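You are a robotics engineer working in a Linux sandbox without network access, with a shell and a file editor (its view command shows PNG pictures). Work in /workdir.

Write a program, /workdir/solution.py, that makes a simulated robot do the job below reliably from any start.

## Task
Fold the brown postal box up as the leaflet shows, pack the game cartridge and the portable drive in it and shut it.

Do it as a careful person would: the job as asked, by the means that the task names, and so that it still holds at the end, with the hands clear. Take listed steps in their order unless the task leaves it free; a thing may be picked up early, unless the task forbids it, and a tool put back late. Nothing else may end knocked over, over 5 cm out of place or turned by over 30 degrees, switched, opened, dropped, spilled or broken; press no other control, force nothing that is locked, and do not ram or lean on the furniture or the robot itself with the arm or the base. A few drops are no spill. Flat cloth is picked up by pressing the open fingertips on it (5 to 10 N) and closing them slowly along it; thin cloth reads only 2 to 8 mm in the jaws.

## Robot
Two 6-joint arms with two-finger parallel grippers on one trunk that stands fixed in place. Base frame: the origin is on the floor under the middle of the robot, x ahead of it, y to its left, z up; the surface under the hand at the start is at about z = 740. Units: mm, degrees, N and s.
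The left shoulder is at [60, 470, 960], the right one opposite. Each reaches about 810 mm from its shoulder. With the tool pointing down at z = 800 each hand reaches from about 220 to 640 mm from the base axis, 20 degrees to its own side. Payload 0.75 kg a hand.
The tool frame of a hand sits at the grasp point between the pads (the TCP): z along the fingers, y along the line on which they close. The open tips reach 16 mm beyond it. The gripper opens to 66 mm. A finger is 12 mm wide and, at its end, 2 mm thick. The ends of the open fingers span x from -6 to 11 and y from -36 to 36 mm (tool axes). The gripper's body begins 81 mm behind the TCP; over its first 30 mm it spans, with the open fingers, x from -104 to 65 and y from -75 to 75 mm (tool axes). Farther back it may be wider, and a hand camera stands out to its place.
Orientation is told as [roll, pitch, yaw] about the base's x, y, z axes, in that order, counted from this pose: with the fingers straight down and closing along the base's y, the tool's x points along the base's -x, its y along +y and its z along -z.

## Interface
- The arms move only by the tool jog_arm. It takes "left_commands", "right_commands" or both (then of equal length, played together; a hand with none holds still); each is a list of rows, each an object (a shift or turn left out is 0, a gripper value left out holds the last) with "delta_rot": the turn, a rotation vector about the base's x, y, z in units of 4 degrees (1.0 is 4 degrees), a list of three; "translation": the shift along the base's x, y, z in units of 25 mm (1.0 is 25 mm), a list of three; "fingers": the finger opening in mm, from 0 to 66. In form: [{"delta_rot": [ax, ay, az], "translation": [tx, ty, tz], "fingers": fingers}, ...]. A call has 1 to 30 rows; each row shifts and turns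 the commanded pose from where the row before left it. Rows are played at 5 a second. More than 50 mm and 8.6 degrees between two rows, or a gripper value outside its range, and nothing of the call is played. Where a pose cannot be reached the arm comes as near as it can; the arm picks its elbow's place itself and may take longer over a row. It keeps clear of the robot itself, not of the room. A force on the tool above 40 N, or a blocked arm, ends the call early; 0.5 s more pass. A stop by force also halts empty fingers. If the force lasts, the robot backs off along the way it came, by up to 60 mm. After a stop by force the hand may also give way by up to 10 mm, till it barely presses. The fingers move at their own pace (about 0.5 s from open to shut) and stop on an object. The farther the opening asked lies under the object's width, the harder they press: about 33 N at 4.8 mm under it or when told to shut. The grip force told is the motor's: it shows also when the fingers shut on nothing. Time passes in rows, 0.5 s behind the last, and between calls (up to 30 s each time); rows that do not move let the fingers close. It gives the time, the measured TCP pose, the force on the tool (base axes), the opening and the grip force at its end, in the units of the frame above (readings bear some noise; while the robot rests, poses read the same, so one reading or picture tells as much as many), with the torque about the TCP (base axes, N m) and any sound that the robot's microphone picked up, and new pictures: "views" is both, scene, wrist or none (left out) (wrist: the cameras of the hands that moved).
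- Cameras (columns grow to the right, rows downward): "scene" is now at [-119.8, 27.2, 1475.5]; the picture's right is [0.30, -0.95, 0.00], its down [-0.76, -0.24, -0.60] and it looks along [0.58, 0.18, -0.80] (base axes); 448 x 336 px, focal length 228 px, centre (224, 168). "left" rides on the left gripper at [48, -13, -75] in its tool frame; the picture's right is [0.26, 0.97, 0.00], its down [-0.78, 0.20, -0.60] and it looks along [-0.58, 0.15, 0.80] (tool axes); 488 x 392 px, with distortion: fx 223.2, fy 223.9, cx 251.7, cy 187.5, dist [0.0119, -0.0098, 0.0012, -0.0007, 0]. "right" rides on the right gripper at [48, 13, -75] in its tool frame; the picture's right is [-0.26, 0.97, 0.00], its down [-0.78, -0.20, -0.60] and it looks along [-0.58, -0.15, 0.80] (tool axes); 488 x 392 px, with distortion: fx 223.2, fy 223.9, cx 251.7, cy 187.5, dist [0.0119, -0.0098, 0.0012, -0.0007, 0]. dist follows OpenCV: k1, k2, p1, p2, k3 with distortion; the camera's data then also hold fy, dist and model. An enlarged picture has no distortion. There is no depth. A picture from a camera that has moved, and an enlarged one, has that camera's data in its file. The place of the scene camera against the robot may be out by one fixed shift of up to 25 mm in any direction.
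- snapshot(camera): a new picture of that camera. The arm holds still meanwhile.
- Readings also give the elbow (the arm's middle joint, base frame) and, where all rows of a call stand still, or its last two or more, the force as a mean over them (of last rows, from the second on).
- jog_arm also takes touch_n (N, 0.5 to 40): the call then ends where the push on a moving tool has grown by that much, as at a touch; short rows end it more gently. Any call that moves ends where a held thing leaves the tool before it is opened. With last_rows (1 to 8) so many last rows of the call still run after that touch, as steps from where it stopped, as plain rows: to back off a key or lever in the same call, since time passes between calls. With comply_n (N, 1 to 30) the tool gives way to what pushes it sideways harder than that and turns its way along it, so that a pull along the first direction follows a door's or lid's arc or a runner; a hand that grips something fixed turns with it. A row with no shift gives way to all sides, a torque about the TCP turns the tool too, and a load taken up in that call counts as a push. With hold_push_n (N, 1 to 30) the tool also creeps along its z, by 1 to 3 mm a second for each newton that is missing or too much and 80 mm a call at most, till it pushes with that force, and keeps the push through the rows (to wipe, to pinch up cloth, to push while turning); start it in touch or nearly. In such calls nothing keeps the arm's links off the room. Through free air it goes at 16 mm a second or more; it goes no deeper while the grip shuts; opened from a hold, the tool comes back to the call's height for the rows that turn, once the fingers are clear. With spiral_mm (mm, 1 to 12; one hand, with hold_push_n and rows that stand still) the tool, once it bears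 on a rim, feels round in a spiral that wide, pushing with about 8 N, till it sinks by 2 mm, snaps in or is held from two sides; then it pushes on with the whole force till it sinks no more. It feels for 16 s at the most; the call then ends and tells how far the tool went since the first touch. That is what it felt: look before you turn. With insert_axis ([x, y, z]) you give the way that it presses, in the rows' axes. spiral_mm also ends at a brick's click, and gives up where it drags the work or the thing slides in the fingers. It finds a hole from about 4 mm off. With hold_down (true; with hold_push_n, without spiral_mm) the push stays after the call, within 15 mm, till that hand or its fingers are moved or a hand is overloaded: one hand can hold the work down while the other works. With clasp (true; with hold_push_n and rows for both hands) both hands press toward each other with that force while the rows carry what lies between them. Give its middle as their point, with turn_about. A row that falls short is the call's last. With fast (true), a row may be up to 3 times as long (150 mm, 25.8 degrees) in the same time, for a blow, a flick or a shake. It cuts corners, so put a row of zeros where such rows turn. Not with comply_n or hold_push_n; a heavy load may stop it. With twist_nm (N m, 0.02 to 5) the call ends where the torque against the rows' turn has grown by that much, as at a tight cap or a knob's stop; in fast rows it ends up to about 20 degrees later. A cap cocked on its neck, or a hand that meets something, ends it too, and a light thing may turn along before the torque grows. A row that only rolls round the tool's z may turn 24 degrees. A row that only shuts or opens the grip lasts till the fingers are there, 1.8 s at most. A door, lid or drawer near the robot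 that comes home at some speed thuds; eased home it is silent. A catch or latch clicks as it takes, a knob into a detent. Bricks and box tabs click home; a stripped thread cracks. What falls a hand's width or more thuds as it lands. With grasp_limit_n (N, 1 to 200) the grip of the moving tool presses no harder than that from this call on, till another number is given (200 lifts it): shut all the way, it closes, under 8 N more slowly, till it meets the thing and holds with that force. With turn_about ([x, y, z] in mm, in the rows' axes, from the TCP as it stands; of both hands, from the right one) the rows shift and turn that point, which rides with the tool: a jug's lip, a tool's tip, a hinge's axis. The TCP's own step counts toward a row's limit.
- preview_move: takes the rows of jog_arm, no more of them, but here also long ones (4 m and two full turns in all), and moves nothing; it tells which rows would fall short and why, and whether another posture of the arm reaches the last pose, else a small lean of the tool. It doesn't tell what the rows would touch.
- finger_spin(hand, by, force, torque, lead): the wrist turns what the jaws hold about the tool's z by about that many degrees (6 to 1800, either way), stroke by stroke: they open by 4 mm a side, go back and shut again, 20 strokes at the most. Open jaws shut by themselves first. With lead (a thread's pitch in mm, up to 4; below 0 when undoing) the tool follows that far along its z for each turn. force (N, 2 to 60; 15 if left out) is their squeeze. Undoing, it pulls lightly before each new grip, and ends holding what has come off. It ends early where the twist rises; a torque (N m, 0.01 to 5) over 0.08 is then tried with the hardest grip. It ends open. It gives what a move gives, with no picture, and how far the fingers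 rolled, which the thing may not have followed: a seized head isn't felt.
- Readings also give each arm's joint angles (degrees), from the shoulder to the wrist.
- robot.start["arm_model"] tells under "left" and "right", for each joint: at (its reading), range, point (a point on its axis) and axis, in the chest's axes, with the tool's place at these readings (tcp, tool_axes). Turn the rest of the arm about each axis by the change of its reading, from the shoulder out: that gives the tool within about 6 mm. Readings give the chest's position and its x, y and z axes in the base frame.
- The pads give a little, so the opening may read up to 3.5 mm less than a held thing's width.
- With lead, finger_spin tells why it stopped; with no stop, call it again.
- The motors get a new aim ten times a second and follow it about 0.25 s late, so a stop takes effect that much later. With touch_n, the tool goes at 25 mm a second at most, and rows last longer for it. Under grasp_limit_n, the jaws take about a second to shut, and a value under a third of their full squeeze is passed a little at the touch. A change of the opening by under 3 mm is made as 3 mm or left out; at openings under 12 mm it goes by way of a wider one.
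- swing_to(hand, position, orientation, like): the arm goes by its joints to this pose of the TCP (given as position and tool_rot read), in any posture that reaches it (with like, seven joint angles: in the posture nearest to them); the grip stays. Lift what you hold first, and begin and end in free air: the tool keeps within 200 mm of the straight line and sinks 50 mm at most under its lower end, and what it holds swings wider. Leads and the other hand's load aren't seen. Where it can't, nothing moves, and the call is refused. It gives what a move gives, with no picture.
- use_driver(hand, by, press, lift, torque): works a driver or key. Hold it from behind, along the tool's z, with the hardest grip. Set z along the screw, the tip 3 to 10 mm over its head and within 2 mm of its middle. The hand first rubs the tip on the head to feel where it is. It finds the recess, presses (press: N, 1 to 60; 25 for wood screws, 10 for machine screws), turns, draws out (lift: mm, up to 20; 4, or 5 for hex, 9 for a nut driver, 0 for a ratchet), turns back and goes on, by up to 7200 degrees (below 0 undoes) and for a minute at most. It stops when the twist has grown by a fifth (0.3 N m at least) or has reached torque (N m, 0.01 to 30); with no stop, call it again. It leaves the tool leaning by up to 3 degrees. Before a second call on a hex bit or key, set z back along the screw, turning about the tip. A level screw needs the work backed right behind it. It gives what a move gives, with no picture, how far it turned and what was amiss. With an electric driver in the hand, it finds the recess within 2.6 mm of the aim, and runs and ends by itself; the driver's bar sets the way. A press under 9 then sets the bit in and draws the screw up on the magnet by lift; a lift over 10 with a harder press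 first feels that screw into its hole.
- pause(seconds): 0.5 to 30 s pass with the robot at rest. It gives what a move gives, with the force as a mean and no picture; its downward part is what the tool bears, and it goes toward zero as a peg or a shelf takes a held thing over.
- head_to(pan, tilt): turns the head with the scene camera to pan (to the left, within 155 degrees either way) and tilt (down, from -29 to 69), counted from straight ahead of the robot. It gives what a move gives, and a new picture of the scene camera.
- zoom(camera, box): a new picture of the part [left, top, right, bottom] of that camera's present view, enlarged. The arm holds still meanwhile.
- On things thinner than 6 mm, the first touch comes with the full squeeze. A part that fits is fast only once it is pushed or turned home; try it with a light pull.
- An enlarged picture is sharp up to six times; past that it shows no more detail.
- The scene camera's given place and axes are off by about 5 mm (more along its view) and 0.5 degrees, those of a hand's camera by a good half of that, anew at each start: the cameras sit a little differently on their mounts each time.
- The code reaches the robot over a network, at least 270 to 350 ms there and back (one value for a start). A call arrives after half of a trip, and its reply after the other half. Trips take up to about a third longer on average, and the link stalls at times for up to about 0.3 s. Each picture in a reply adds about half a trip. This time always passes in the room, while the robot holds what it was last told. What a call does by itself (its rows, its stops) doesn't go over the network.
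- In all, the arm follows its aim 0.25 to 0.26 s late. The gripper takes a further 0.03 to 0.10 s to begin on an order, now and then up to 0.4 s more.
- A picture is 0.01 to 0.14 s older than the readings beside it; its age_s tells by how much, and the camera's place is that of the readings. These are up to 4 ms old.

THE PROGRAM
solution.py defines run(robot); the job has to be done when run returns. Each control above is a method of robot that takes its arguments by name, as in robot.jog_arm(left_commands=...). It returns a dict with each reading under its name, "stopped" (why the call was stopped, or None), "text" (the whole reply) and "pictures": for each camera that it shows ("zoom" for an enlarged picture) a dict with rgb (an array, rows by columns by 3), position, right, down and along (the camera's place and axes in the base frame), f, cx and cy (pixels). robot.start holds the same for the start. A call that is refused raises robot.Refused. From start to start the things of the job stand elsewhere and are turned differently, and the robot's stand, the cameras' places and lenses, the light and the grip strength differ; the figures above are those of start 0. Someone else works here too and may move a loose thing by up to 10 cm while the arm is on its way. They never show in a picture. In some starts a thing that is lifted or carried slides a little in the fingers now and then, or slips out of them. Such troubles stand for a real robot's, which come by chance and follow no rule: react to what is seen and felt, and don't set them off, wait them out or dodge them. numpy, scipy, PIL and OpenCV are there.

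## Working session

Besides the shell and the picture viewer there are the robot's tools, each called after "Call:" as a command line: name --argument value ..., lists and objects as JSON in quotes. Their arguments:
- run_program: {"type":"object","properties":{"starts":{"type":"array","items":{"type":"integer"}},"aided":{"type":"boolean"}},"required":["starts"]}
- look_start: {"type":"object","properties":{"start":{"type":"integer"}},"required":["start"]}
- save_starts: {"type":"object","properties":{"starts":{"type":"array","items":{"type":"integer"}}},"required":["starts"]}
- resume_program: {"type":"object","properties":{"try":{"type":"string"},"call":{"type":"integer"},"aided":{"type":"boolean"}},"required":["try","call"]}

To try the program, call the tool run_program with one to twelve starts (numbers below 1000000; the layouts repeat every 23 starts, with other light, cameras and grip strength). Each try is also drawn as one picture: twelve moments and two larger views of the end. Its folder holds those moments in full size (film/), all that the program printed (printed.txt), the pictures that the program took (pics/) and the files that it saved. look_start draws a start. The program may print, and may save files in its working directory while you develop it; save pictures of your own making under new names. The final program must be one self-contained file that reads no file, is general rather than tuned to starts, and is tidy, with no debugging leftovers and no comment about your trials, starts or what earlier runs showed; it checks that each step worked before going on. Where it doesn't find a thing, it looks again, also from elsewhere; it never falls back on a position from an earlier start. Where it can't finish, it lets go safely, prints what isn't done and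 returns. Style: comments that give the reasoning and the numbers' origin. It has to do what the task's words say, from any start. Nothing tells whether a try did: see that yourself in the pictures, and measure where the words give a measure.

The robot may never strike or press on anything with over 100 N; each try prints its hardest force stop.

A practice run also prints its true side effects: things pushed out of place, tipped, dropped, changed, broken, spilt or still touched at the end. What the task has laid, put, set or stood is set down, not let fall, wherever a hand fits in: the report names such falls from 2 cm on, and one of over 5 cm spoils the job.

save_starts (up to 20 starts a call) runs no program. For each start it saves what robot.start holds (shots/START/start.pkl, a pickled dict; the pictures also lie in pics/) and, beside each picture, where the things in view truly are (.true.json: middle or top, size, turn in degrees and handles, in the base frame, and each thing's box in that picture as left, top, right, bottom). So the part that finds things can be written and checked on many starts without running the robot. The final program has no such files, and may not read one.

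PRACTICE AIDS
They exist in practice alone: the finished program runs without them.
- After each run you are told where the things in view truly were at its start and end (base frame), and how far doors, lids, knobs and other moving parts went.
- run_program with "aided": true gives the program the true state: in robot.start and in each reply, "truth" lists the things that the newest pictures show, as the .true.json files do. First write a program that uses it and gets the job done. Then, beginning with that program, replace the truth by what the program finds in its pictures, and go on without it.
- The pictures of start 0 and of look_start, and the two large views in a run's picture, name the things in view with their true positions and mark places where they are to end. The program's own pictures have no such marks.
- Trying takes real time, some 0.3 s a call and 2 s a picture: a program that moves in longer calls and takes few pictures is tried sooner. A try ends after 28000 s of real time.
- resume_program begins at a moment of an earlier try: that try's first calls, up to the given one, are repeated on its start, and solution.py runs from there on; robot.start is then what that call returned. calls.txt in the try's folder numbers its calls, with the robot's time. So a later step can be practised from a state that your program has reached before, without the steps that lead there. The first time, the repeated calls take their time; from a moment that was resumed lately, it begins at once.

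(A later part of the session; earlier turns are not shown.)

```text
truly, parts that move: brown postal box front wall turns from 90 (shut) to 0 (open) degrees: -0 at the start, -0 to 91 on the way, 89.4 at the end; brown postal box left side turns from 90 (shut) to 0 (open) degrees: 0 at the start, 0 to 153.4 on the way, 89.8 at the end; brown postal box wall top turns from 90 (shut) to 0 (open) degrees: -0 at the start, -0.1 to 98.4 on the way, 88.6 at the end; brown postal box left front ear turns from 90 (shut) to 0 (open) degrees: -0 at the start, -54 to 149.5 on the way, 89.6 at the end; brown postal box inner wall turns from 90 (shut) to 0 (open) degrees: -0 at the start, -0 to 106.5 on the way, 90.6 at the end; brown postal box back wall turns from 90 (shut) to 0 (open) degrees: -0 at the start, -0.8 to 90.5 on the way, 87.4 at the end; brown postal box right side turns from 90 (shut) to 0 (open) degrees: 0 at the start, 0 to 143.3 on the way, 89.4 at the end; brown postal box left back ear turns from 90 (shut) to 0 (open) degrees: 0 at the start, -53.9 to 155.2 on the way, 89.6 at the end
Done: find the box
Done: fold up the sides
Done: turn in the ears
Done: raise the front wall
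Done: roll it over and lock its tabs
Done: fold the wings and the flap
Done: raise the back wall
Done: pack the cartridge and the drive
Done: shut the lid

start 33: the program ran to its end; ended at 979 s after 443 calls; force stops 0; side effects: none; picture: runs/084_start33/film.png
truly, at the start (base frame, mm): brown postal box middle [335.0, 294.0, 741.0], turned -73.0 degrees; game cartridge middle [313.0, 51.0, 748.0], turned -139.0 degrees; brown postal box inside top [337.0, 294.0, 743.0], turned -73.0 degrees; portable drive middle [517.0, 55.0, 748.0], turned -139.0 degrees; brown postal box left back ear middle [387.0, 425.0, 741.0], turned to 0.0 degrees (shut 90.0, open 0.0); new stick module middle [440.0, -820.0, 775.0], turned -89.0 degrees; brown postal box left side middle [303.0, 400.0, 741.0], turned to 0.0 degrees (shut 90.0, open 0.0); brown postal box left lid wing middle [473.0, 439.0, 741.0], turned to 0.0 degrees (shut 90.0, open 0.0); gamepad faceplate middle [445.0, -840.0, 776.0], turned -90.0 degrees; brown postal box back wall middle [420.0, 319.0, 741.0], turned to -0.0 degrees (shut 90.0, open 0.0); modular gamepad shell middle [429.0, -840.0, 761.0], turned -90.0 degrees; network plug middle [435.0, -291.0, 746.0], turned -90.0 degrees; brown postal box lid middle [499.0, 343.0, 741.0], turned to -0.0 degrees (shut 90.0, open 0.0); right lock ring middle [439.0, -860.0, 774.0], turned -90.0 degrees; right stick module middle [439.0, -860.0, 775.0], turned -91.0 degrees; brown postal box left front ear middle [217.0, 374.0, 741.0], turned to -0.0 degrees (shut 90.0, open 0.0)
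truly, at the end (base frame, mm): brown postal box middle [415.0, 266.0, 741.0], turned -5.0 degrees; game cartridge middle [382.0, 270.0, 751.0], turned 87.0 degrees; brown postal box inside top [415.0, 267.0, 743.0], turned -5.0 degrees; portable drive middle [448.0, 263.0, 751.0], turned -95.0 degrees; network lead middle [312.0, -263.0, 743.0]; network plug middle [435.0, -291.0, 746.0], turned -90.0 degrees; network plug middle [435.0, -235.0, 746.0], turned -90.0 degrees; brown postal box left back ear middle [361.0, 331.0, 766.0], turned to 89.5 degrees (shut 90.0, open 0.0); brown postal box back wall middle [420.0, 331.0, 766.0], turned to 87.4 degrees (shut 90.0, open 0.0); brown postal box lid middle [416.0, 273.0, 789.0], turned to 93.2 degrees (shut 90.0, open 0.0); video plug middle [431.0, -158.0, 745.0], turned -90.0 degrees; brown postal box right back ear middle [480.0, 322.0, 766.0], turned to 89.5 degrees (shut 90.0, open 0.0); brown postal box left lid wing middle [334.0, 277.0, 771.0], turned to 91.5 degrees (shut 90.0, open 0.0); video lead middle [310.0, -130.0, 743.0]; brown postal box left side middle [329.0, 273.0, 766.0], turned to 89.8 degrees (shut 90.0, open 0.0); video plug middle [431.0, -102.0, 745.0], turned -90.0 degrees
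truly, parts that move: brown postal box left back ear turns from 90 (shut) to 0 (open) degrees: 0 at the start, -61.1 to 155.6 on the way, 89.5 at the end; brown postal box left side turns from 90 (shut) to 0 (open) degrees: 0 at the start, 0 to 155.4 on the way, 89.8 at the end; brown postal box left lid wing turns from 90 (shut) to 0 (open) degrees: 0 at the start, 0 to 153.9 on the way, 91.5 at the end; brown postal box back wall turns from 90 (shut) to 0 (open) degrees: -0 at the start, -1 to 90.5 on the way, 87.4 at the end; brown postal box lid turns from 90 (shut) to 0 (open) degrees: -0 at the start, -0.2 to 93.2 on the way, 93.2 at the end; brown postal box left front ear turns from 90 (shut) to 0 (open) degrees: -0 at the start, -61.2 to 148.8 on the way, 89.6 at the end; brown postal box lid flap turns from 90 (shut) to 0 (open) degrees: 0 at the start, 0 to 127.3 on the way, 86.5 at the end; brown postal box front wall turns from 90 (shut) to 0 (open) degrees: -0 at the start, -0.1 to 90.6 on the way, 89.4 at the end
Done: find the box
Done: fold up the sides
Done: turn in the ears
Done: raise the front wall
Done: roll it over and lock its tabs
Done: fold the wings and the flap
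Done: raise the back wall
Done: pack the cartridge and the drive
Done: shut the lid

start 36: the program ran to its end; ended at 941 s after 430 calls; force stops 0; side effects: none; picture: runs/084_start36/film.png
truly, at the start (base frame, mm): brown postal box middle [458.0, 323.0, 741.0], turned 7.0 degrees; game cartridge middle [312.0, 24.0, 748.0], turned 101.0 degrees; brown postal box inside top [458.0, 325.0, 743.0], turned 7.0 degrees; portable drive middle [453.0, 4.0, 748.0], turned -144.0 degrees; left lock ring middle [439.0, -820.0, 774.0], turned -90.0 degrees; new stick module middle [439.0, -820.0, 775.0], turned -89.0 degrees; gamepad faceplate middle [445.0, -840.0, 776.0], turned -90.0 degrees; brown postal box left back ear middle [338.0, 397.0, 741.0], turned to 0.0 degrees (shut 90.0, open 0.0); brown postal box left side middle [348.0, 310.0, 741.0], turned to -0.0 degrees (shut 90.0, open 0.0); modular gamepad shell middle [428.0, -840.0, 761.0], turned -90.0 degrees; right lock ring middle [439.0, -860.0, 774.0], turned -90.0 degrees; right stick module middle [439.0, -860.0, 775.0], turned -91.0 degrees; brown postal box left lid wing middle [338.0, 484.0, 741.0], turned to 0.0 degrees (shut 90.0, open 0.0); brown postal box back wall middle [447.0, 411.0, 741.0], turned to -0.0 degrees (shut 90.0, open 0.0); brown postal box left front ear middle [359.0, 220.0, 741.0], turned to -0.0 degrees (shut 90.0, open 0.0); network plug middle [434.0, -291.0, 746.0], turned -90.0 degrees
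truly, at the end (base frame, mm): brown postal box middle [426.0, 252.0, 741.0], turned -5.0 degrees; game cartridge middle [393.0, 257.0, 751.0], turned 84.0 degrees; brown postal box inside top [427.0, 254.0, 743.0], turned -5.0 degrees; portable drive middle [460.0, 250.0, 751.0], turned -95.0 degrees; network lead middle [312.0, -263.0, 743.0]; network plug middle [434.0, -291.0, 746.0], turned -90.0 degrees; network plug middle [434.0, -235.0, 746.0], turned -90.0 degrees; brown postal box left back ear middle [373.0, 318.0, 766.0], turned to 89.7 degrees (shut 90.0, open 0.0); brown postal box back wall middle [433.0, 317.0, 766.0], turned to 87.5 degrees (shut 90.0, open 0.0); video plug middle [430.0, -158.0, 745.0], turned -90.0 degrees; brown postal box lid middle [427.0, 259.0, 788.0], turned to 93.9 degrees (shut 90.0, open 0.0); video lead middle [310.0, -130.0, 743.0]; brown postal box right back ear middle [492.0, 307.0, 766.0], turned to 89.5 degrees (shut 90.0, open 0.0); brown postal box left lid wing middle [346.0, 264.0, 770.0], turned to 92.2 degrees (shut 90.0, open 0.0); brown postal box left side middle [340.0, 260.0, 766.0], turned to 89.7 degrees (shut 90.0, open 0.0); video plug middle [430.0, -102.0, 745.0], turned -90.0 degrees
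truly, parts that move: brown postal box left back ear turns from 90 (shut) to 0 (open) degrees: 0 at the start, -63.4 to 156 on the way, 89.7 at the end; brown postal box left side turns from 90 (shut) to 0 (open) degrees: -0 at the start, -0 to 156.2 on the way, 89.7 at the end; brown postal box left lid wing turns from 90 (shut) to 0 (open) degrees: 0 at the start, 0 to 155.3 on the way, 92.2 at the end; brown postal box back wall turns from 90 (shut) to 0 (open) degrees: -0 at the start, -0.8 to 90.5 on the way, 87.5 at the end; brown postal box left front ear turns from 90 (shut) to 0 (open) degrees: -0 at the start, -63.5 to 149.7 on the way, 89.6 at the end; brown postal box lid turns from 90 (shut) to 0 (open) degrees: -0 at the start, -0.1 to 93.9 on the way, 93.9 at the end; brown postal box front wall turns from 90 (shut) to 0 (open) degrees: -0 at the start, -0 to 90.9 on the way, 89.4 at the end; brown postal box lid flap turns from 90 (shut) to 0 (open) degrees: 0 at the start, 0 to 122.2 on the way, 85.8 at the end
Done: find the box
Done: fold up the sides
Done: turn in the ears
Done: raise the front wall
Done: roll it over and lock its tabs
Done: fold the wings and the flap
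Done: raise the back wall
Done: pack the cartridge and the drive
Done: shut the lid

start 35: the program ran to its end; ended at 1108 s after 512 calls; force stops 0; side effects: none; picture: runs/084_start35/film.png
truly, at the start (base frame, mm): brown postal box middle [417.0, 341.0, 741.0], turned -91.0 degrees; game cartridge middle [430.0, 151.0, 748.0], turned -78.0 degrees; brown postal box inside top [418.0, 341.0, 743.0], turned -91.0 degrees; portable drive middle [462.0, 18.0, 748.0], turned -158.0 degrees; brown postal box left front ear middle [328.0, 453.0, 741.0], turned to -0.0 degrees (shut 90.0, open 0.0); brown postal box left side middle [418.0, 452.0, 741.0], turned to -0.0 degrees (shut 90.0, open 0.0); brown postal box front wall middle [329.0, 342.0, 741.0], turned to -0.0 degrees (shut 90.0, open 0.0); gamepad faceplate middle [495.0, -790.0, 776.0], turned -90.0 degrees; brown postal box wall top middle [301.0, 342.0, 741.0], turned to -0.0 degrees (shut 90.0, open 0.0); brown postal box inner wall middle [274.0, 343.0, 741.0], turned to 0.0 degrees (shut 90.0, open 0.0); modular gamepad shell middle [478.0, -790.0, 761.0], turned -90.0 degrees; brown postal box left back ear middle [506.0, 451.0, 741.0], turned to 0.0 degrees (shut 90.0, open 0.0); right stick module middle [489.0, -810.0, 775.0], turned -91.0 degrees; brown postal box back wall middle [505.0, 340.0, 741.0], turned to -0.0 degrees (shut 90.0, open 0.0); brown postal box right front ear middle [326.0, 232.0, 741.0], turned to -0.0 degrees (shut 90.0, open 0.0); brown postal box right side middle [416.0, 231.0, 741.0], turned to -0.0 degrees (shut 90.0, open 0.0)
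truly, at the end (base frame, mm): brown postal box middle [427.0, 258.0, 741.0], turned -5.0 degrees; game cartridge middle [394.0, 262.0, 751.0], turned -95.0 degrees; brown postal box inside top [427.0, 260.0, 743.0], turned -5.0 degrees; portable drive middle [461.0, 256.0, 751.0], turned -95.0 degrees; network lead middle [362.0, -213.0, 743.0]; brown postal box left back ear middle [373.0, 325.0, 766.0], turned to 89.4 degrees (shut 90.0, open 0.0); brown postal box back wall middle [433.0, 323.0, 766.0], turned to 87.5 degrees (shut 90.0, open 0.0); network plug middle [484.0, -241.0, 746.0], turned -90.0 degrees; brown postal box lid middle [428.0, 266.0, 787.0], turned to 94.5 degrees (shut 90.0, open 0.0); network plug middle [484.0, -185.0, 746.0], turned -90.0 degrees; brown postal box right back ear middle [492.0, 314.0, 766.0], turned to 89.4 degrees (shut 90.0, open 0.0); brown postal box left lid wing middle [347.0, 271.0, 770.0], turned to 92.8 degrees (shut 90.0, open 0.0); brown postal box left side middle [341.0, 267.0, 766.0], turned to 89.6 degrees (shut 90.0, open 0.0); video lead middle [360.0, -82.0, 743.0]; video plug middle [480.0, -108.0, 745.0], turned -90.0 degrees; brown postal box right lid wing middle [509.0, 256.0, 770.0], turned to 90.4 degrees (shut 90.0, open 0.0)
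truly, parts that move: brown postal box left front ear turns from 90 (shut) to 0 (open) degrees: -0 at the start, -44.5 to 148.7 on the way, 89.6 at the end; brown postal box left side turns from 90 (shut) to 0 (open) degrees: -0 at the start, -0 to 151.1 on the way, 89.6 at the end; brown postal box front wall turns from 90 (shut) to 0 (open) degrees: -0 at the start, -0 to 90.6 on the way, 89.4 at the end; brown postal box wall top turns from 90 (shut) to 0 (open) degrees: -0 at the start, -0 to 98.4 on the way, 87.5 at the end; brown postal box inner wall turns from 90 (shut) to 0 (open) degrees: 0 at the start, 0 to 109.4 on the way, 91.6 at the end; brown postal box left back ear turns from 90 (shut) to 0 (open) degrees: 0 at the start, -44.4 to 154.9 on the way, 89.4 at the end; brown postal box back wall turns from 90 (shut) to 0 (open) degrees: -0 at the start, -0.8 to 90.5 on the way, 87.5 at the end; brown postal box right front ear turns from 90 (shut) to 0 (open) degrees: -0 at the start, -43.4 to 151.8 on the way, 89.6 at the end
Done: find the box
Done: fold up the sides
Done: turn in the ears
Done: raise the front wall
Done: roll it over and lock its tabs
Done: fold the wings and the flap
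Done: raise the back wall
Done: pack the cartridge and the drive
Done: shut the lid

start 24: the program ran to its end; ended at 1487 s after 877 calls; force stops 0; side effects: none; picture: runs/084_start24/film.png
truly, at the start (base frame, mm): brown postal box middle [311.0, 251.0, 741.0], turned -19.0 degrees; game cartridge middle [539.0, 64.0, 748.0], turned 69.0 degrees; brown postal box inside top [312.0, 252.0, 743.0], turned -19.0 degrees; portable drive middle [443.0, 56.0, 748.0], turned -99.0 degrees; left lock ring middle [439.0, -820.0, 774.0], turned -90.0 degrees; new stick module middle [439.0, -820.0, 775.0], turned -89.0 degrees; gamepad faceplate middle [445.0, -840.0, 776.0], turned -90.0 degrees; brown postal box right lid wing middle [462.0, 383.0, 741.0], turned to 0.0 degrees (shut 90.0, open 0.0); brown postal box lid middle [367.0, 413.0, 741.0], turned to -0.0 degrees (shut 90.0, open 0.0); brown postal box right back ear middle [444.0, 298.0, 741.0], turned to 0.0 degrees (shut 90.0, open 0.0); modular gamepad shell middle [428.0, -840.0, 761.0], turned -90.0 degrees; brown postal box back wall middle [340.0, 334.0, 741.0], turned to -0.0 degrees (shut 90.0, open 0.0); right lock ring middle [439.0, -860.0, 774.0], turned -90.0 degrees; right stick module middle [439.0, -860.0, 775.0], turned -91.0 degrees; brown postal box lid flap middle [393.0, 487.0, 741.0], turned to 0.0 degrees (shut 90.0, open 0.0); brown postal box right side middle [416.0, 215.0, 741.0], turned to -0.0 degrees (shut 90.0, open 0.0)
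truly, at the end (base frame, mm): brown postal box middle [372.0, 317.0, 741.0], turned -63.0 degrees; game cartridge middle [539.0, 64.0, 748.0], turned 69.0 degrees; brown postal box inside top [374.0, 317.0, 743.0], turned -63.0 degrees; portable drive middle [443.0, 56.0, 748.0], turned -99.0 degrees; brown postal box left back ear middle [402.0, 453.0, 752.0], turned to 0.0 degrees (shut 90.0, open 0.0); network lead middle [312.0, -263.0, 743.0]; network plug middle [434.0, -291.0, 746.0], turned -90.0 degrees; brown postal box left side middle [323.0, 413.0, 752.0], turned to 25.4 degrees (shut 90.0, open 0.0); network plug middle [434.0, -235.0, 746.0], turned -90.0 degrees; brown postal box left lid wing middle [483.0, 484.0, 742.0], turned to 0.5 degrees (shut 90.0, open 0.0); brown postal box back wall middle [451.0, 357.0, 742.0], turned to 0.0 degrees (shut 90.0, open 0.0); video plug middle [430.0, -158.0, 745.0], turned -90.0 degrees; brown postal box left front ear middle [243.0, 373.0, 752.0], turned to -0.0 degrees (shut 90.0, open 0.0); video lead middle [310.0, -130.0, 743.0]; brown postal box lid middle [525.0, 394.0, 742.0], turned to -0.0 degrees (shut 90.0, open 0.0); brown postal box right back ear middle [491.0, 275.0, 765.0], turned to -5.9 degrees (shut 90.0, open 0.0)
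truly, parts that move: brown postal box right lid wing turns from 90 (shut) to 0 (open) degrees: 0 at the start, 0 to 0.5 on the way, 0.5 at the end; brown postal box lid turns from 90 (shut) to 0 (open) degrees: -0 at the start, -0.1 to 0.1 on the way, -0 at the end; brown postal box right back ear turns from 90 (shut) to 0 (open) degrees: 0 at the start, -19.8 to 0.4 on the way, -5.9 at the end; brown postal box back wall turns from 90 (shut) to 0 (open) degrees: -0 at the start, -0.3 to 0.4 on the way, 0 at the end; brown postal box lid flap turns from 90 (shut) to 0 (open) degrees: 0 at the start, 0 to 0 on the way, 0 at the end; brown postal box right side turns from 90 (shut) to 0 (open) degrees: -0 at the start, -0 to 145.1 on the way, 85.7 at the end; brown postal box left lid wing turns from 90 (shut) to 0 (open) degrees: 0 at the start, 0 to 0.5 on the way, 0.5 at the end; brown postal box left back ear turns from 90 (shut) to 0 (open) degrees: 0 at the start, 0 to 0 on the way, 0 at the end
ot move the box: the fingers closed to 0.0 mm
Could not move the box: the fingers closed to 0.0 mm
Could not move the box: the fingers closed to 0.0 mm
Could not move the box: the fingers closed to 0.0 mm
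Could not move the box: the fingers closed to 0.0 mm
Could not move the box: the fingers closed to 0.0 mm
Could not move the box: the fingers closed to 0.0 mm
Could not move the box: the fingers closed to 0.0 mm
Done: fold up the sides
Could not move the box: the fingers closed to 0.0 mm
Could not move the box: the fingers closed to 0.0 mm
Could not move the box: the fingers closed to 0.0 mm
Could not move the box: the fingers closed to 0.0 mm
Could not fold an ear: the fingers closed to 0.0 mm
Could not move the box: the fingers closed to 0.0 mm
Could not move the box: the fingers closed to 0.0 mm
Could not move the box: the fingers closed to 0.0 mm
Could not move the box: the fingers closed to 0.0 mm
Could not fold an ear: the fingers closed to 0.0 mm
Could not move the box: the fingers closed to 0.0 mm
Could not move the box: the fingers closed to 0.0 mm
Could not move the box: the fingers closed to 0.0 mm
Could not move the box: the fingers closed to 0.0 mm
Could not fold an ear: the fingers closed to 0.0 mm
Could not move the box: the fingers closed to 0.0 mm
Could not move the box: the fingers closed to 0.0 mm
Could not move the box: the fingers closed to 0.0 mm
Could not move the box: the fingers closed to 0.0 mm
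Could not fold an ear: the fingers closed to 0.0 mm
Could not move the box: the fingers closed to 0.0 mm
Could not move the box: the fingers closed to 0.0 mm
Could not move the box: the fingers closed to 0.0 mm
Could not move the box: the fingers closed to 0.0 mm
Could not fold an ear: the fingers closed to 0.0 mm
Could not move the box: the fingers closed to 0.0 mm
Could not move the box: the fingers closed to 0.0 mm
Could not move the box: the fingers closed to 0.0 mm
Could not move the box: the fingers closed to 0.0 mm
Could not fold an ear: the fingers closed to 0.0 mm
Could not move the box: the fingers closed to 0.0 mm
Could not move the box: the fingers closed to 0.0 mm
Could not move the box: the fingers closed to 0.0 mm
Could not move the box: the fingers closed to 0.0 mm
Could not fold an ear: the fingers closed to 0.0 mm
Stopped: could not fold an ear. Not done: turn in the ears; raise the front wall; roll it over and lock its tabs; fold the wings and the flap; raise the back wall; pack the cartridge and the drive; shut the lid

start 26: the program ran to its end; ended at 936 s after 445 calls; force stops 0; side effects: none; picture: runs/084_start26/film.png
truly, at the start (base frame, mm): brown postal box middle [317.0, 311.0, 741.0], turned -112.0 degrees; game cartridge middle [259.0, 74.0, 748.0], turned 177.0 degrees; brown postal box inside top [319.0, 311.0, 743.0], turned -112.0 degrees; portable drive middle [527.0, 50.0, 748.0], turned -81.0 degrees; brown postal box left side middle [359.0, 414.0, 741.0], turned to 0.0 degrees (shut 90.0, open 0.0); brown postal box left back ear middle [440.0, 381.0, 741.0], turned to 0.0 degrees (shut 90.0, open 0.0); brown postal box left front ear middle [275.0, 448.0, 741.0], turned to -0.0 degrees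 (shut 90.0, open 0.0); brown postal box back wall middle [399.0, 278.0, 741.0], turned to -0.0 degrees (shut 90.0, open 0.0); brown postal box left lid wing middle [516.0, 338.0, 741.0], turned to 0.0 degrees (shut 90.0, open 0.0); brown postal box front wall middle [235.0, 345.0, 741.0], turned to -0.0 degrees (shut 90.0, open 0.0); left lock ring middle [439.0, -820.0, 774.0], turned -90.0 degrees; new stick module middle [439.0, -820.0, 775.0], turned -89.0 degrees; brown postal box lid middle [476.0, 247.0, 741.0], turned to -0.0 degrees (shut 90.0, open 0.0); network plug middle [434.0, -291.0, 746.0], turned -90.0 degrees; gamepad faceplate middle [445.0, -840.0, 776.0], turned -90.0 degrees; modular gamepad shell middle [428.0, -840.0, 761.0], turned -90.0 degrees
truly, at the end (base frame, mm): brown postal box middle [412.0, 238.0, 741.0], turned -5.0 degrees; game cartridge middle [380.0, 242.0, 751.0], turned 85.0 degrees; brown postal box inside top [412.0, 240.0, 743.0], turned -5.0 degrees; portable drive middle [447.0, 238.0, 751.0], turned -95.0 degrees; network lead middle [312.0, -263.0, 743.0]; network plug middle [434.0, -291.0, 746.0], turned -90.0 degrees; network plug middle [434.0, -235.0, 746.0], turned -90.0 degrees; brown postal box left back ear middle [358.0, 304.0, 766.0], turned to 89.5 degrees (shut 90.0, open 0.0); brown postal box back wall middle [417.0, 303.0, 766.0], turned to 87.6 degrees (shut 90.0, open 0.0); video plug middle [430.0, -158.0, 745.0], turned -90.0 degrees; brown postal box lid middle [412.0, 245.0, 787.0], turned to 95.0 degrees (shut 90.0, open 0.0); brown postal box right back ear middle [476.0, 294.0, 766.0], turned to 89.8 degrees (shut 90.0, open 0.0); video lead middle [310.0, -130.0, 743.0]; brown postal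 box left lid wing middle [331.0, 250.0, 769.0], turned to 92.7 degrees (shut 90.0, open 0.0); brown postal box left side middle [326.0, 246.0, 766.0], turned to 89.8 degrees (shut 90.0, open 0.0); video plug middle [430.0, -102.0, 745.0], turned -90.0 degrees
truly, parts that move: brown postal box left side turns from 90 (shut) to 0 (open) degrees: 0 at the start, 0 to 154.7 on the way, 89.8 at the end; brown postal box left back ear turns from 90 (shut) to 0 (open) degrees: 0 at the start, -58.3 to 155 on the way, 89.5 at the end; brown postal box left front ear turns from 90 (shut) to 0 (open) degrees: -0 at the start, -58.3 to 149.4 on the way, 89.6 at the end; brown postal box back wall turns from 90 (shut) to 0 (open) degrees: -0 at the start, -0.7 to 90.5 on the way, 87.6 at the end; brown postal box left lid wing turns from 90 (shut) to 0 (open) degrees: 0 at the start, 0 to 156 on the way, 92.7 at the end; brown postal box front wall turns from 90 (shut) to 0 (open) degrees: -0 at the start, -0 to 90.6 on the way, 89.4 at the end; brown postal box lid turns from 90 (shut) to 0 (open) degrees: -0 at the start, -0.7 to 95 on the way, 95 at the end; brown postal box right side turns from 90 (shut) to 0 (open) degrees: 0 at the start, 0 to 152.9 on the way, 89.8 at the end
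Done: find the box
Done: fold up the sides
Done: turn in the ears
Done: raise the front wall
Done: roll it over and lock its tabs
Done: fold the wings and the flap
Done: raise the back wall
Done: pack the cartridge and the drive
Done: shut the lid

start 28: the program ran to its end; ended at 1023 s after 478 calls; force stops 0; side effects: none; picture: runs/084_start28/film.png
truly, at the start (base frame, mm): brown postal box middle [363.0, 370.0, 741.0], turned -36.0 degrees; game cartridge middle [419.0, -35.0, 748.0], turned 15.0 degrees; brown postal box inside top [364.0, 372.0, 743.0], turned -36.0 degrees; portable drive middle [436.0, 91.0, 748.0], turned 25.0 degrees; video plug middle [431.0, -102.0, 745.0], turned -90.0 degrees; video lead middle [310.0, -130.0, 743.0]; video plug middle [431.0, -158.0, 745.0], turned -90.0 degrees; brown postal box front wall middle [311.0, 298.0, 741.0], turned to -0.0 degrees (shut 90.0, open 0.0); brown postal box wall top middle [295.0, 276.0, 741.0], turned to -0.0 degrees (shut 90.0, open 0.0); brown postal box inner wall middle [280.0, 254.0, 741.0], turned to 0.0 degrees (shut 90.0, open 0.0); brown postal box left front ear middle [221.0, 362.0, 741.0], turned to -0.0 degrees (shut 90.0, open 0.0); brown postal box left side middle [273.0, 435.0, 741.0], turned to -0.0 degrees (shut 90.0, open 0.0); brown postal box right front ear middle [400.0, 233.0, 741.0], turned to -0.0 degrees (shut 90.0, open 0.0); brown postal box right side middle [453.0, 306.0, 741.0], turned to -0.0 degrees (shut 90.0, open 0.0); brown postal box back wall middle [414.0, 442.0, 741.0], turned to -0.0 degrees (shut 90.0, open 0.0); network plug middle [435.0, -235.0, 746.0], turned -90.0 degrees
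truly, at the end (base frame, mm): brown postal box middle [424.0, 255.0, 741.0], turned -6.0 degrees; game cartridge middle [391.0, 261.0, 751.0], turned 84.0 degrees; brown postal box inside top [424.0, 257.0, 743.0], turned -6.0 degrees; portable drive middle [458.0, 251.0, 751.0], turned -96.0 degrees; network lead middle [312.0, -263.0, 743.0]; network plug middle [435.0, -291.0, 746.0], turned -90.0 degrees; network plug middle [435.0, -235.0, 746.0], turned -90.0 degrees; brown postal box left back ear middle [372.0, 322.0, 765.0], turned to 89.8 degrees (shut 90.0, open 0.0); brown postal box back wall middle [431.0, 320.0, 766.0], turned to 87.6 degrees (shut 90.0, open 0.0); brown postal box lid middle [425.0, 262.0, 786.0], turned to 95.5 degrees (shut 90.0, open 0.0); video plug middle [431.0, -158.0, 745.0], turned -90.0 degrees; brown postal box right back ear middle [490.0, 310.0, 766.0], turned to 89.7 degrees (shut 90.0, open 0.0); video lead middle [310.0, -130.0, 743.0]; brown postal box left lid wing middle [343.0, 269.0, 768.0], turned to 90.1 degrees (shut 90.0, open 0.0); brown postal box left side middle [338.0, 265.0, 766.0], turned to 89.9 degrees (shut 90.0, open 0.0); video plug middle [431.0, -102.0, 745.0], turned -90.0 degrees
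truly, parts that move: brown postal box front wall turns from 90 (shut) to 0 (open) degrees: -0 at the start, -0.3 to 90.8 on the way, 89.4 at the end; brown postal box wall top turns from 90 (shut) to 0 (open) degrees: -0 at the start, -0 to 98.5 on the way, 87 at the end; brown postal box inner wall turns from 90 (shut) to 0 (open) degrees: 0 at the start, 0 to 109.3 on the way, 92.2 at the end; brown postal box left front ear turns from 90 (shut) to 0 (open) degrees: -0 at the start, -43.1 to 149.7 on the way, 89.6 at the end; brown postal box left side turns from 90 (shut) to 0 (open) degrees: -0 at the start, -0 to 150.8 on the way, 89.9 at the end; brown postal box right front ear turns from 90 (shut) to 0 (open) degrees: -0 at the start, -48.5 to 152.7 on the way, 89.6 at the end; brown postal box right side turns from 90 (shut) to 0 (open) degrees: -0 at the start, -0 to 152.2 on the way, 89.9 at the end; brown postal box back wall turns from 90 (shut) to 0 (open) degrees: -0 at the start, -0.7 to 90.5 on the way, 87.6 at the end
Done: find the box
Done: fold up the sides
Done: turn in the ears
Done: raise the front wall
Done: roll it over and lock its tabs
Done: fold the wings and the flap
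Done: raise the back wall
Done: pack the cartridge and the drive
Done: shut the lid

start 32: the program ran to its end; ended at 948 s after 426 calls; force stops 0; side effects: none; picture: runs/084_start32/film.png
truly, at the start (base frame, mm): brown postal box middle [366.0, 327.0, 741.0], turned -30.0 degrees; game cartridge middle [306.0, 44.0, 748.0], turned -159.0 degrees; brown postal box inside top [367.0, 328.0, 743.0], turned -30.0 degrees; portable drive middle [467.0, 59.0, 748.0], turned -46.0 degrees; brown postal box left back ear middle [315.0, 458.0, 741.0], turned to 0.0 degrees (shut 90.0, open 0.0); brown postal box back wall middle [411.0, 403.0, 741.0], turned to -0.0 degrees (shut 90.0, open 0.0); brown postal box left lid wing middle [368.0, 527.0, 741.0], turned to 0.0 degrees (shut 90.0, open 0.0); brown postal box lid middle [453.0, 475.0, 741.0], turned to -0.0 degrees (shut 90.0, open 0.0); brown postal box left side middle [271.0, 383.0, 741.0], turned to -0.0 degrees (shut 90.0, open 0.0); brown postal box lid flap middle [492.0, 542.0, 741.0], turned to 0.0 degrees (shut 90.0, open 0.0); brown postal box right back ear middle [506.0, 347.0, 741.0], turned to 0.0 degrees (shut 90.0, open 0.0); brown postal box right lid wing middle [540.0, 427.0, 741.0], turned to 0.0 degrees (shut 90.0, open 0.0); new stick module middle [439.0, -820.0, 775.0], turned -89.0 degrees; brown postal box left front ear middle [226.0, 305.0, 741.0], turned to -0.0 degrees (shut 90.0, open 0.0); brown postal box right side middle [462.0, 271.0, 741.0], turned to -0.0 degrees (shut 90.0, open 0.0); brown postal box front wall middle [322.0, 250.0, 741.0], turned to -0.0 degrees (shut 90.0, open 0.0)
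truly, at the end (base frame, mm): brown postal box middle [420.0, 257.0, 741.0], turned -6.0 degrees; game cartridge middle [388.0, 263.0, 751.0], turned 85.0 degrees; brown postal box inside top [420.0, 259.0, 743.0], turned -6.0 degrees; portable drive middle [454.0, 253.0, 751.0], turned -95.0 degrees; network lead middle [312.0, -263.0, 743.0]; network plug middle [434.0, -291.0, 746.0], turned -90.0 degrees; network plug middle [434.0, -235.0, 746.0], turned -90.0 degrees; brown postal box left back ear middle [367.0, 323.0, 765.0], turned to 89.9 degrees (shut 90.0, open 0.0); brown postal box back wall middle [426.0, 322.0, 766.0], turned to 87.5 degrees (shut 90.0, open 0.0); brown postal box lid middle [421.0, 264.0, 787.0], turned to 94.7 degrees (shut 90.0, open 0.0); video plug middle [430.0, -158.0, 745.0], turned -90.0 degrees; brown postal box right back ear middle [485.0, 312.0, 765.0], turned to 89.9 degrees (shut 90.0, open 0.0); video lead middle [310.0, -130.0, 743.0]; brown postal box left lid wing middle [339.0, 270.0, 769.0], turned to 90.4 degrees (shut 90.0, open 0.0); brown postal box left side middle [334.0, 266.0, 766.0], turned to 90.0 degrees (shut 90.0, open 0.0); video plug middle [430.0, -102.0, 745.0], turned -90.0 degrees
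truly, parts that move: brown postal box left back ear turns from 90 (shut) to 0 (open) degrees: 0 at the start, -61.5 to 156.1 on the way, 89.9 at the end; brown postal box back wall turns from 90 (shut) to 0 (open) degrees: -0 at the start, -0.8 to 90.5 on the way, 87.5 at the end; brown postal box left lid wing turns from 90 (shut) to 0 (open) degrees: 0 at the start, 0 to 152.4 on the way, 90.4 at the end; brown postal box lid turns from 90 (shut) to 0 (open) degrees: -0 at the start, -0.2 to 94.7 on the way, 94.7 at the end; brown postal box left side turns from 90 (shut) to 0 (open) degrees: -0 at the start, -0 to 155.8 on the way, 90 at the end; brown postal box lid flap turns from 90 (shut) to 0 (open) degrees: 0 at the start, 0 to 123.9 on the way, 84.9 at the end; brown postal box right back ear turns from 90 (shut) to 0 (open) degrees: 0 at the start, -34.2 to 155.2 on the way, 89.9 at the end; brown postal box right lid wing turns from 90 (shut) to 0 (open) degrees: 0 at the start, 0 to 150.5 on the way, 89.4 at the end
Done: find the box
Done: fold up the sides
Done: turn in the ears
Done: raise the front wall
Done: roll it over and lock its tabs
Done: fold the wings and the flap
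Done: raise the back wall
Done: pack the cartridge and the drive
Done: shut the lid

start 45: the program ran to its end; ended at 1069 s after 504 calls; force stops 0; side effects: none; picture: runs/084_start45/film.png
truly, at the start (base frame, mm): brown postal box middle [329.0, 251.0, 741.0], turned -56.0 degrees; game cartridge middle [317.0, 19.0, 748.0], turned -128.0 degrees; brown postal box inside top [330.0, 252.0, 743.0], turned -56.0 degrees; portable drive middle [590.0, 85.0, 748.0], turned 107.0 degrees; new stick module middle [440.0, -820.0, 775.0], turned -89.0 degrees; brown postal box left side middle [267.0, 343.0, 741.0], turned to 0.0 degrees (shut 90.0, open 0.0); brown postal box left back ear middle [340.0, 391.0, 741.0], turned to 0.0 degrees (shut 90.0, open 0.0); brown postal box back wall middle [402.0, 300.0, 741.0], turned to -0.0 degrees (shut 90.0, open 0.0); gamepad faceplate middle [445.0, -840.0, 776.0], turned -90.0 degrees; brown postal box left lid wing middle [417.0, 431.0, 741.0], turned to 0.0 degrees (shut 90.0, open 0.0); brown postal box left front ear middle [193.0, 292.0, 741.0], turned to -0.0 degrees (shut 90.0, open 0.0); modular gamepad shell middle [429.0, -840.0, 761.0], turned -90.0 degrees; right stick module middle [439.0, -860.0, 775.0], turned -91.0 degrees; brown postal box lid middle [471.0, 347.0, 741.0], turned to -0.0 degrees (shut 90.0, open 0.0); brown postal box front wall middle [256.0, 201.0, 741.0], turned to -0.0 degrees (shut 90.0, open 0.0); brown postal box wall top middle [233.0, 186.0, 741.0], turned to -0.0 degrees (shut 90.0, open 0.0)
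truly, at the end (base frame, mm): brown postal box middle [432.0, 266.0, 741.0], turned -5.0 degrees; game cartridge middle [399.0, 268.0, 751.0], turned 85.0 degrees; brown postal box inside top [433.0, 268.0, 743.0], turned -5.0 degrees; portable drive middle [466.0, 266.0, 751.0], turned 85.0 degrees; network lead middle [312.0, -263.0, 743.0]; network plug middle [435.0, -291.0, 746.0], turned -90.0 degrees; network plug middle [435.0, -235.0, 746.0], turned -90.0 degrees; brown postal box left back ear middle [378.0, 332.0, 766.0], turned to 89.4 degrees (shut 90.0, open 0.0); brown postal box back wall middle [438.0, 331.0, 766.0], turned to 87.4 degrees (shut 90.0, open 0.0); video plug middle [431.0, -158.0, 745.0], turned -90.0 degrees; brown postal box lid middle [433.0, 273.0, 789.0], turned to 92.8 degrees (shut 90.0, open 0.0); video lead middle [310.0, -130.0, 743.0]; brown postal box right back ear middle [497.0, 322.0, 766.0], turned to 89.4 degrees (shut 90.0, open 0.0); brown postal box left lid wing middle [353.0, 277.0, 772.0], turned to 94.8 degrees (shut 90.0, open 0.0); brown postal box left side middle [346.0, 274.0, 766.0], turned to 89.4 degrees (shut 90.0, open 0.0); video plug middle [431.0, -102.0, 745.0], turned -90.0 degrees
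truly, parts that move: brown postal box left side turns from 90 (shut) to 0 (open) degrees: 0 at the start, 0 to 142.9 on the way, 89.4 at the end; brown postal box left back ear turns from 90 (shut) to 0 (open) degrees: 0 at the start, -18.7 to 150.3 on the way, 89.4 at the end; brown postal box back wall turns from 90 (shut) to 0 (open) degrees: -0 at the start, -0.8 to 90.5 on the way, 87.4 at the end; brown postal box left lid wing turns from 90 (shut) to 0 (open) degrees: 0 at the start, 0 to 159.4 on the way, 94.8 at the end; brown postal box left front ear turns from 90 (shut) to 0 (open) degrees: -0 at the start, -18.7 to 150.6 on the way, 89.6 at the end; brown postal box lid turns from 90 (shut) to 0 (open) degrees: -0 at the start, -0.2 to 92.8 on the way, 92.8 at the end; brown postal box front wall turns from 90 (shut) to 0 (open) degrees: -0 at the start, -0 to 90.8 on the way, 89.4 at the end; brown postal box wall top turns from 90 (shut) to 0 (open) degrees: -0 at the start, -0 to 97.8 on the way, 87.7 at the end
Done: find the box
Done: fold up the sides
Could not fold an ear: out of reach
Done: turn in the ears
Done: raise the front wall
Done: roll it over and lock its tabs
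Done: fold the wings and the flap
Done: raise the back wall
Done: pack the cartridge and the drive
Done: shut the lid

start 48: the program ran to its end; ended at 751 s after 332 calls; force stops 0; side effects: none; picture: runs/084_start48/film.png
truly, at the start (base frame, mm): brown postal box middle [459.0, 327.0, 741.0], turned 29.0 degrees; game cartridge middle [341.0, 6.0, 748.0], turned -138.0 degrees; brown postal box inside top [458.0, 329.0, 743.0], turned 29.0 degrees; portable drive middle [514.0, 60.0, 748.0], turned -163.0 degrees; new stick module middle [440.0, -820.0, 775.0], turned -89.0 degrees; gamepad faceplate middle [445.0, -840.0, 776.0], turned -90.0 degrees; brown postal box back wall middle [416.0, 404.0, 741.0], turned to -0.0 degrees (shut 90.0, open 0.0); brown postal box lid middle [375.0, 477.0, 741.0], turned to -0.0 degrees (shut 90.0, open 0.0); brown postal box left lid wing middle [287.0, 430.0, 741.0], turned to 0.0 degrees (shut 90.0, open 0.0); modular gamepad shell middle [429.0, -840.0, 761.0], turned -90.0 degrees; brown postal box left back ear middle [320.0, 350.0, 741.0], turned to 0.0 degrees (shut 90.0, open 0.0); right stick module middle [439.0, -860.0, 775.0], turned -91.0 degrees; brown postal box lid flap middle [337.0, 545.0, 741.0], turned to 0.0 degrees (shut 90.0, open 0.0); brown postal box right lid wing middle [461.0, 528.0, 741.0], turned to 0.0 degrees (shut 90.0, open 0.0); brown postal box right back ear middle [513.0, 457.0, 741.0], turned to 0.0 degrees (shut 90.0, open 0.0); brown postal box left side middle [362.0, 273.0, 741.0], turned to -0.0 degrees (shut 90.0, open 0.0)
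truly, at the end (base frame, mm): brown postal box middle [471.0, 227.0, 742.0], turned 24.0 degrees; game cartridge middle [341.0, 6.0, 748.0], turned -138.0 degrees; brown postal box inside top [470.0, 229.0, 743.0], turned 24.0 degrees; portable drive middle [555.0, 41.0, 748.0], turned -173.0 degrees; network lead middle [312.0, -263.0, 743.0]; brown postal box lid flap middle [371.0, 456.0, 741.0], turned to 0.0 degrees (shut 90.0, open 0.0); network plug middle [435.0, -291.0, 746.0], turned -90.0 degrees; network plug middle [435.0, -235.0, 746.0], turned -90.0 degrees; brown postal box lid middle [402.0, 384.0, 742.0], turned to -0.0 degrees (shut 90.0, open 0.0); brown postal box right lid wing middle [493.0, 427.0, 742.0], turned to 0.5 degrees (shut 90.0, open 0.0); brown postal box right back ear middle [500.0, 326.0, 766.0], turned to 49.2 degrees (shut 90.0, open 0.0); brown postal box left lid wing middle [310.0, 347.0, 742.0], turned to 0.2 degrees (shut 90.0, open 0.0); video plug middle [431.0, -158.0, 745.0], turned -90.0 degrees; video lead middle [310.0, -130.0, 743.0]; brown postal box left back ear middle [392.0, 259.0, 766.0], turned to 90.6 degrees (shut 90.0, open 0.0); brown postal box back wall middle [435.0, 308.0, 742.0], turned to 0.0 degrees (shut 90.0, open 0.0)
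truly, parts that move: brown postal box back wall turns from 90 (shut) to 0 (open) degrees: -0 at the start, -0.6 to 1.1 on the way, 0 at the end; brown postal box lid turns from 90 (shut) to 0 (open) degrees: -0 at the start, -0.1 to 0.2 on the way, -0 at the end; brown postal box left lid wing turns from 90 (shut) to 0 (open) degrees: 0 at the start, 0 to 0.2 on the way, 0.2 at the end; brown postal box left back ear turns from 90 (shut) to 0 (open) degrees: 0 at the start, -58 to 155.8 on the way, 90.6 at the end; brown postal box lid flap turns from 90 (shut) to 0 (open) degrees: 0 at the start, -0.1 to 0 on the way, 0 at the end; brown postal box right lid wing turns from 90 (shut) to 0 (open) degrees: 0 at the start, 0 to 0.6 on the way, 0.5 at the end; brown postal box right back ear turns from 90 (shut) to 0 (open) degrees: 0 at the start, -62.4 to 104.8 on the way, 49.2 at the end; brown postal box left side turns from 90 (shut) to 0 (open) degrees: -0 at the start, -0 to 154.5 on the way, 89 at the end
Done: find the box
Done: fold up the sides
Stopped: could not fold an ear. Not done: turn in the ears; raise the front wall; roll it over and lock its tabs; fold the wings and the flap; raise the back wall; pack the cartridge and the drive; shut the lid
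```

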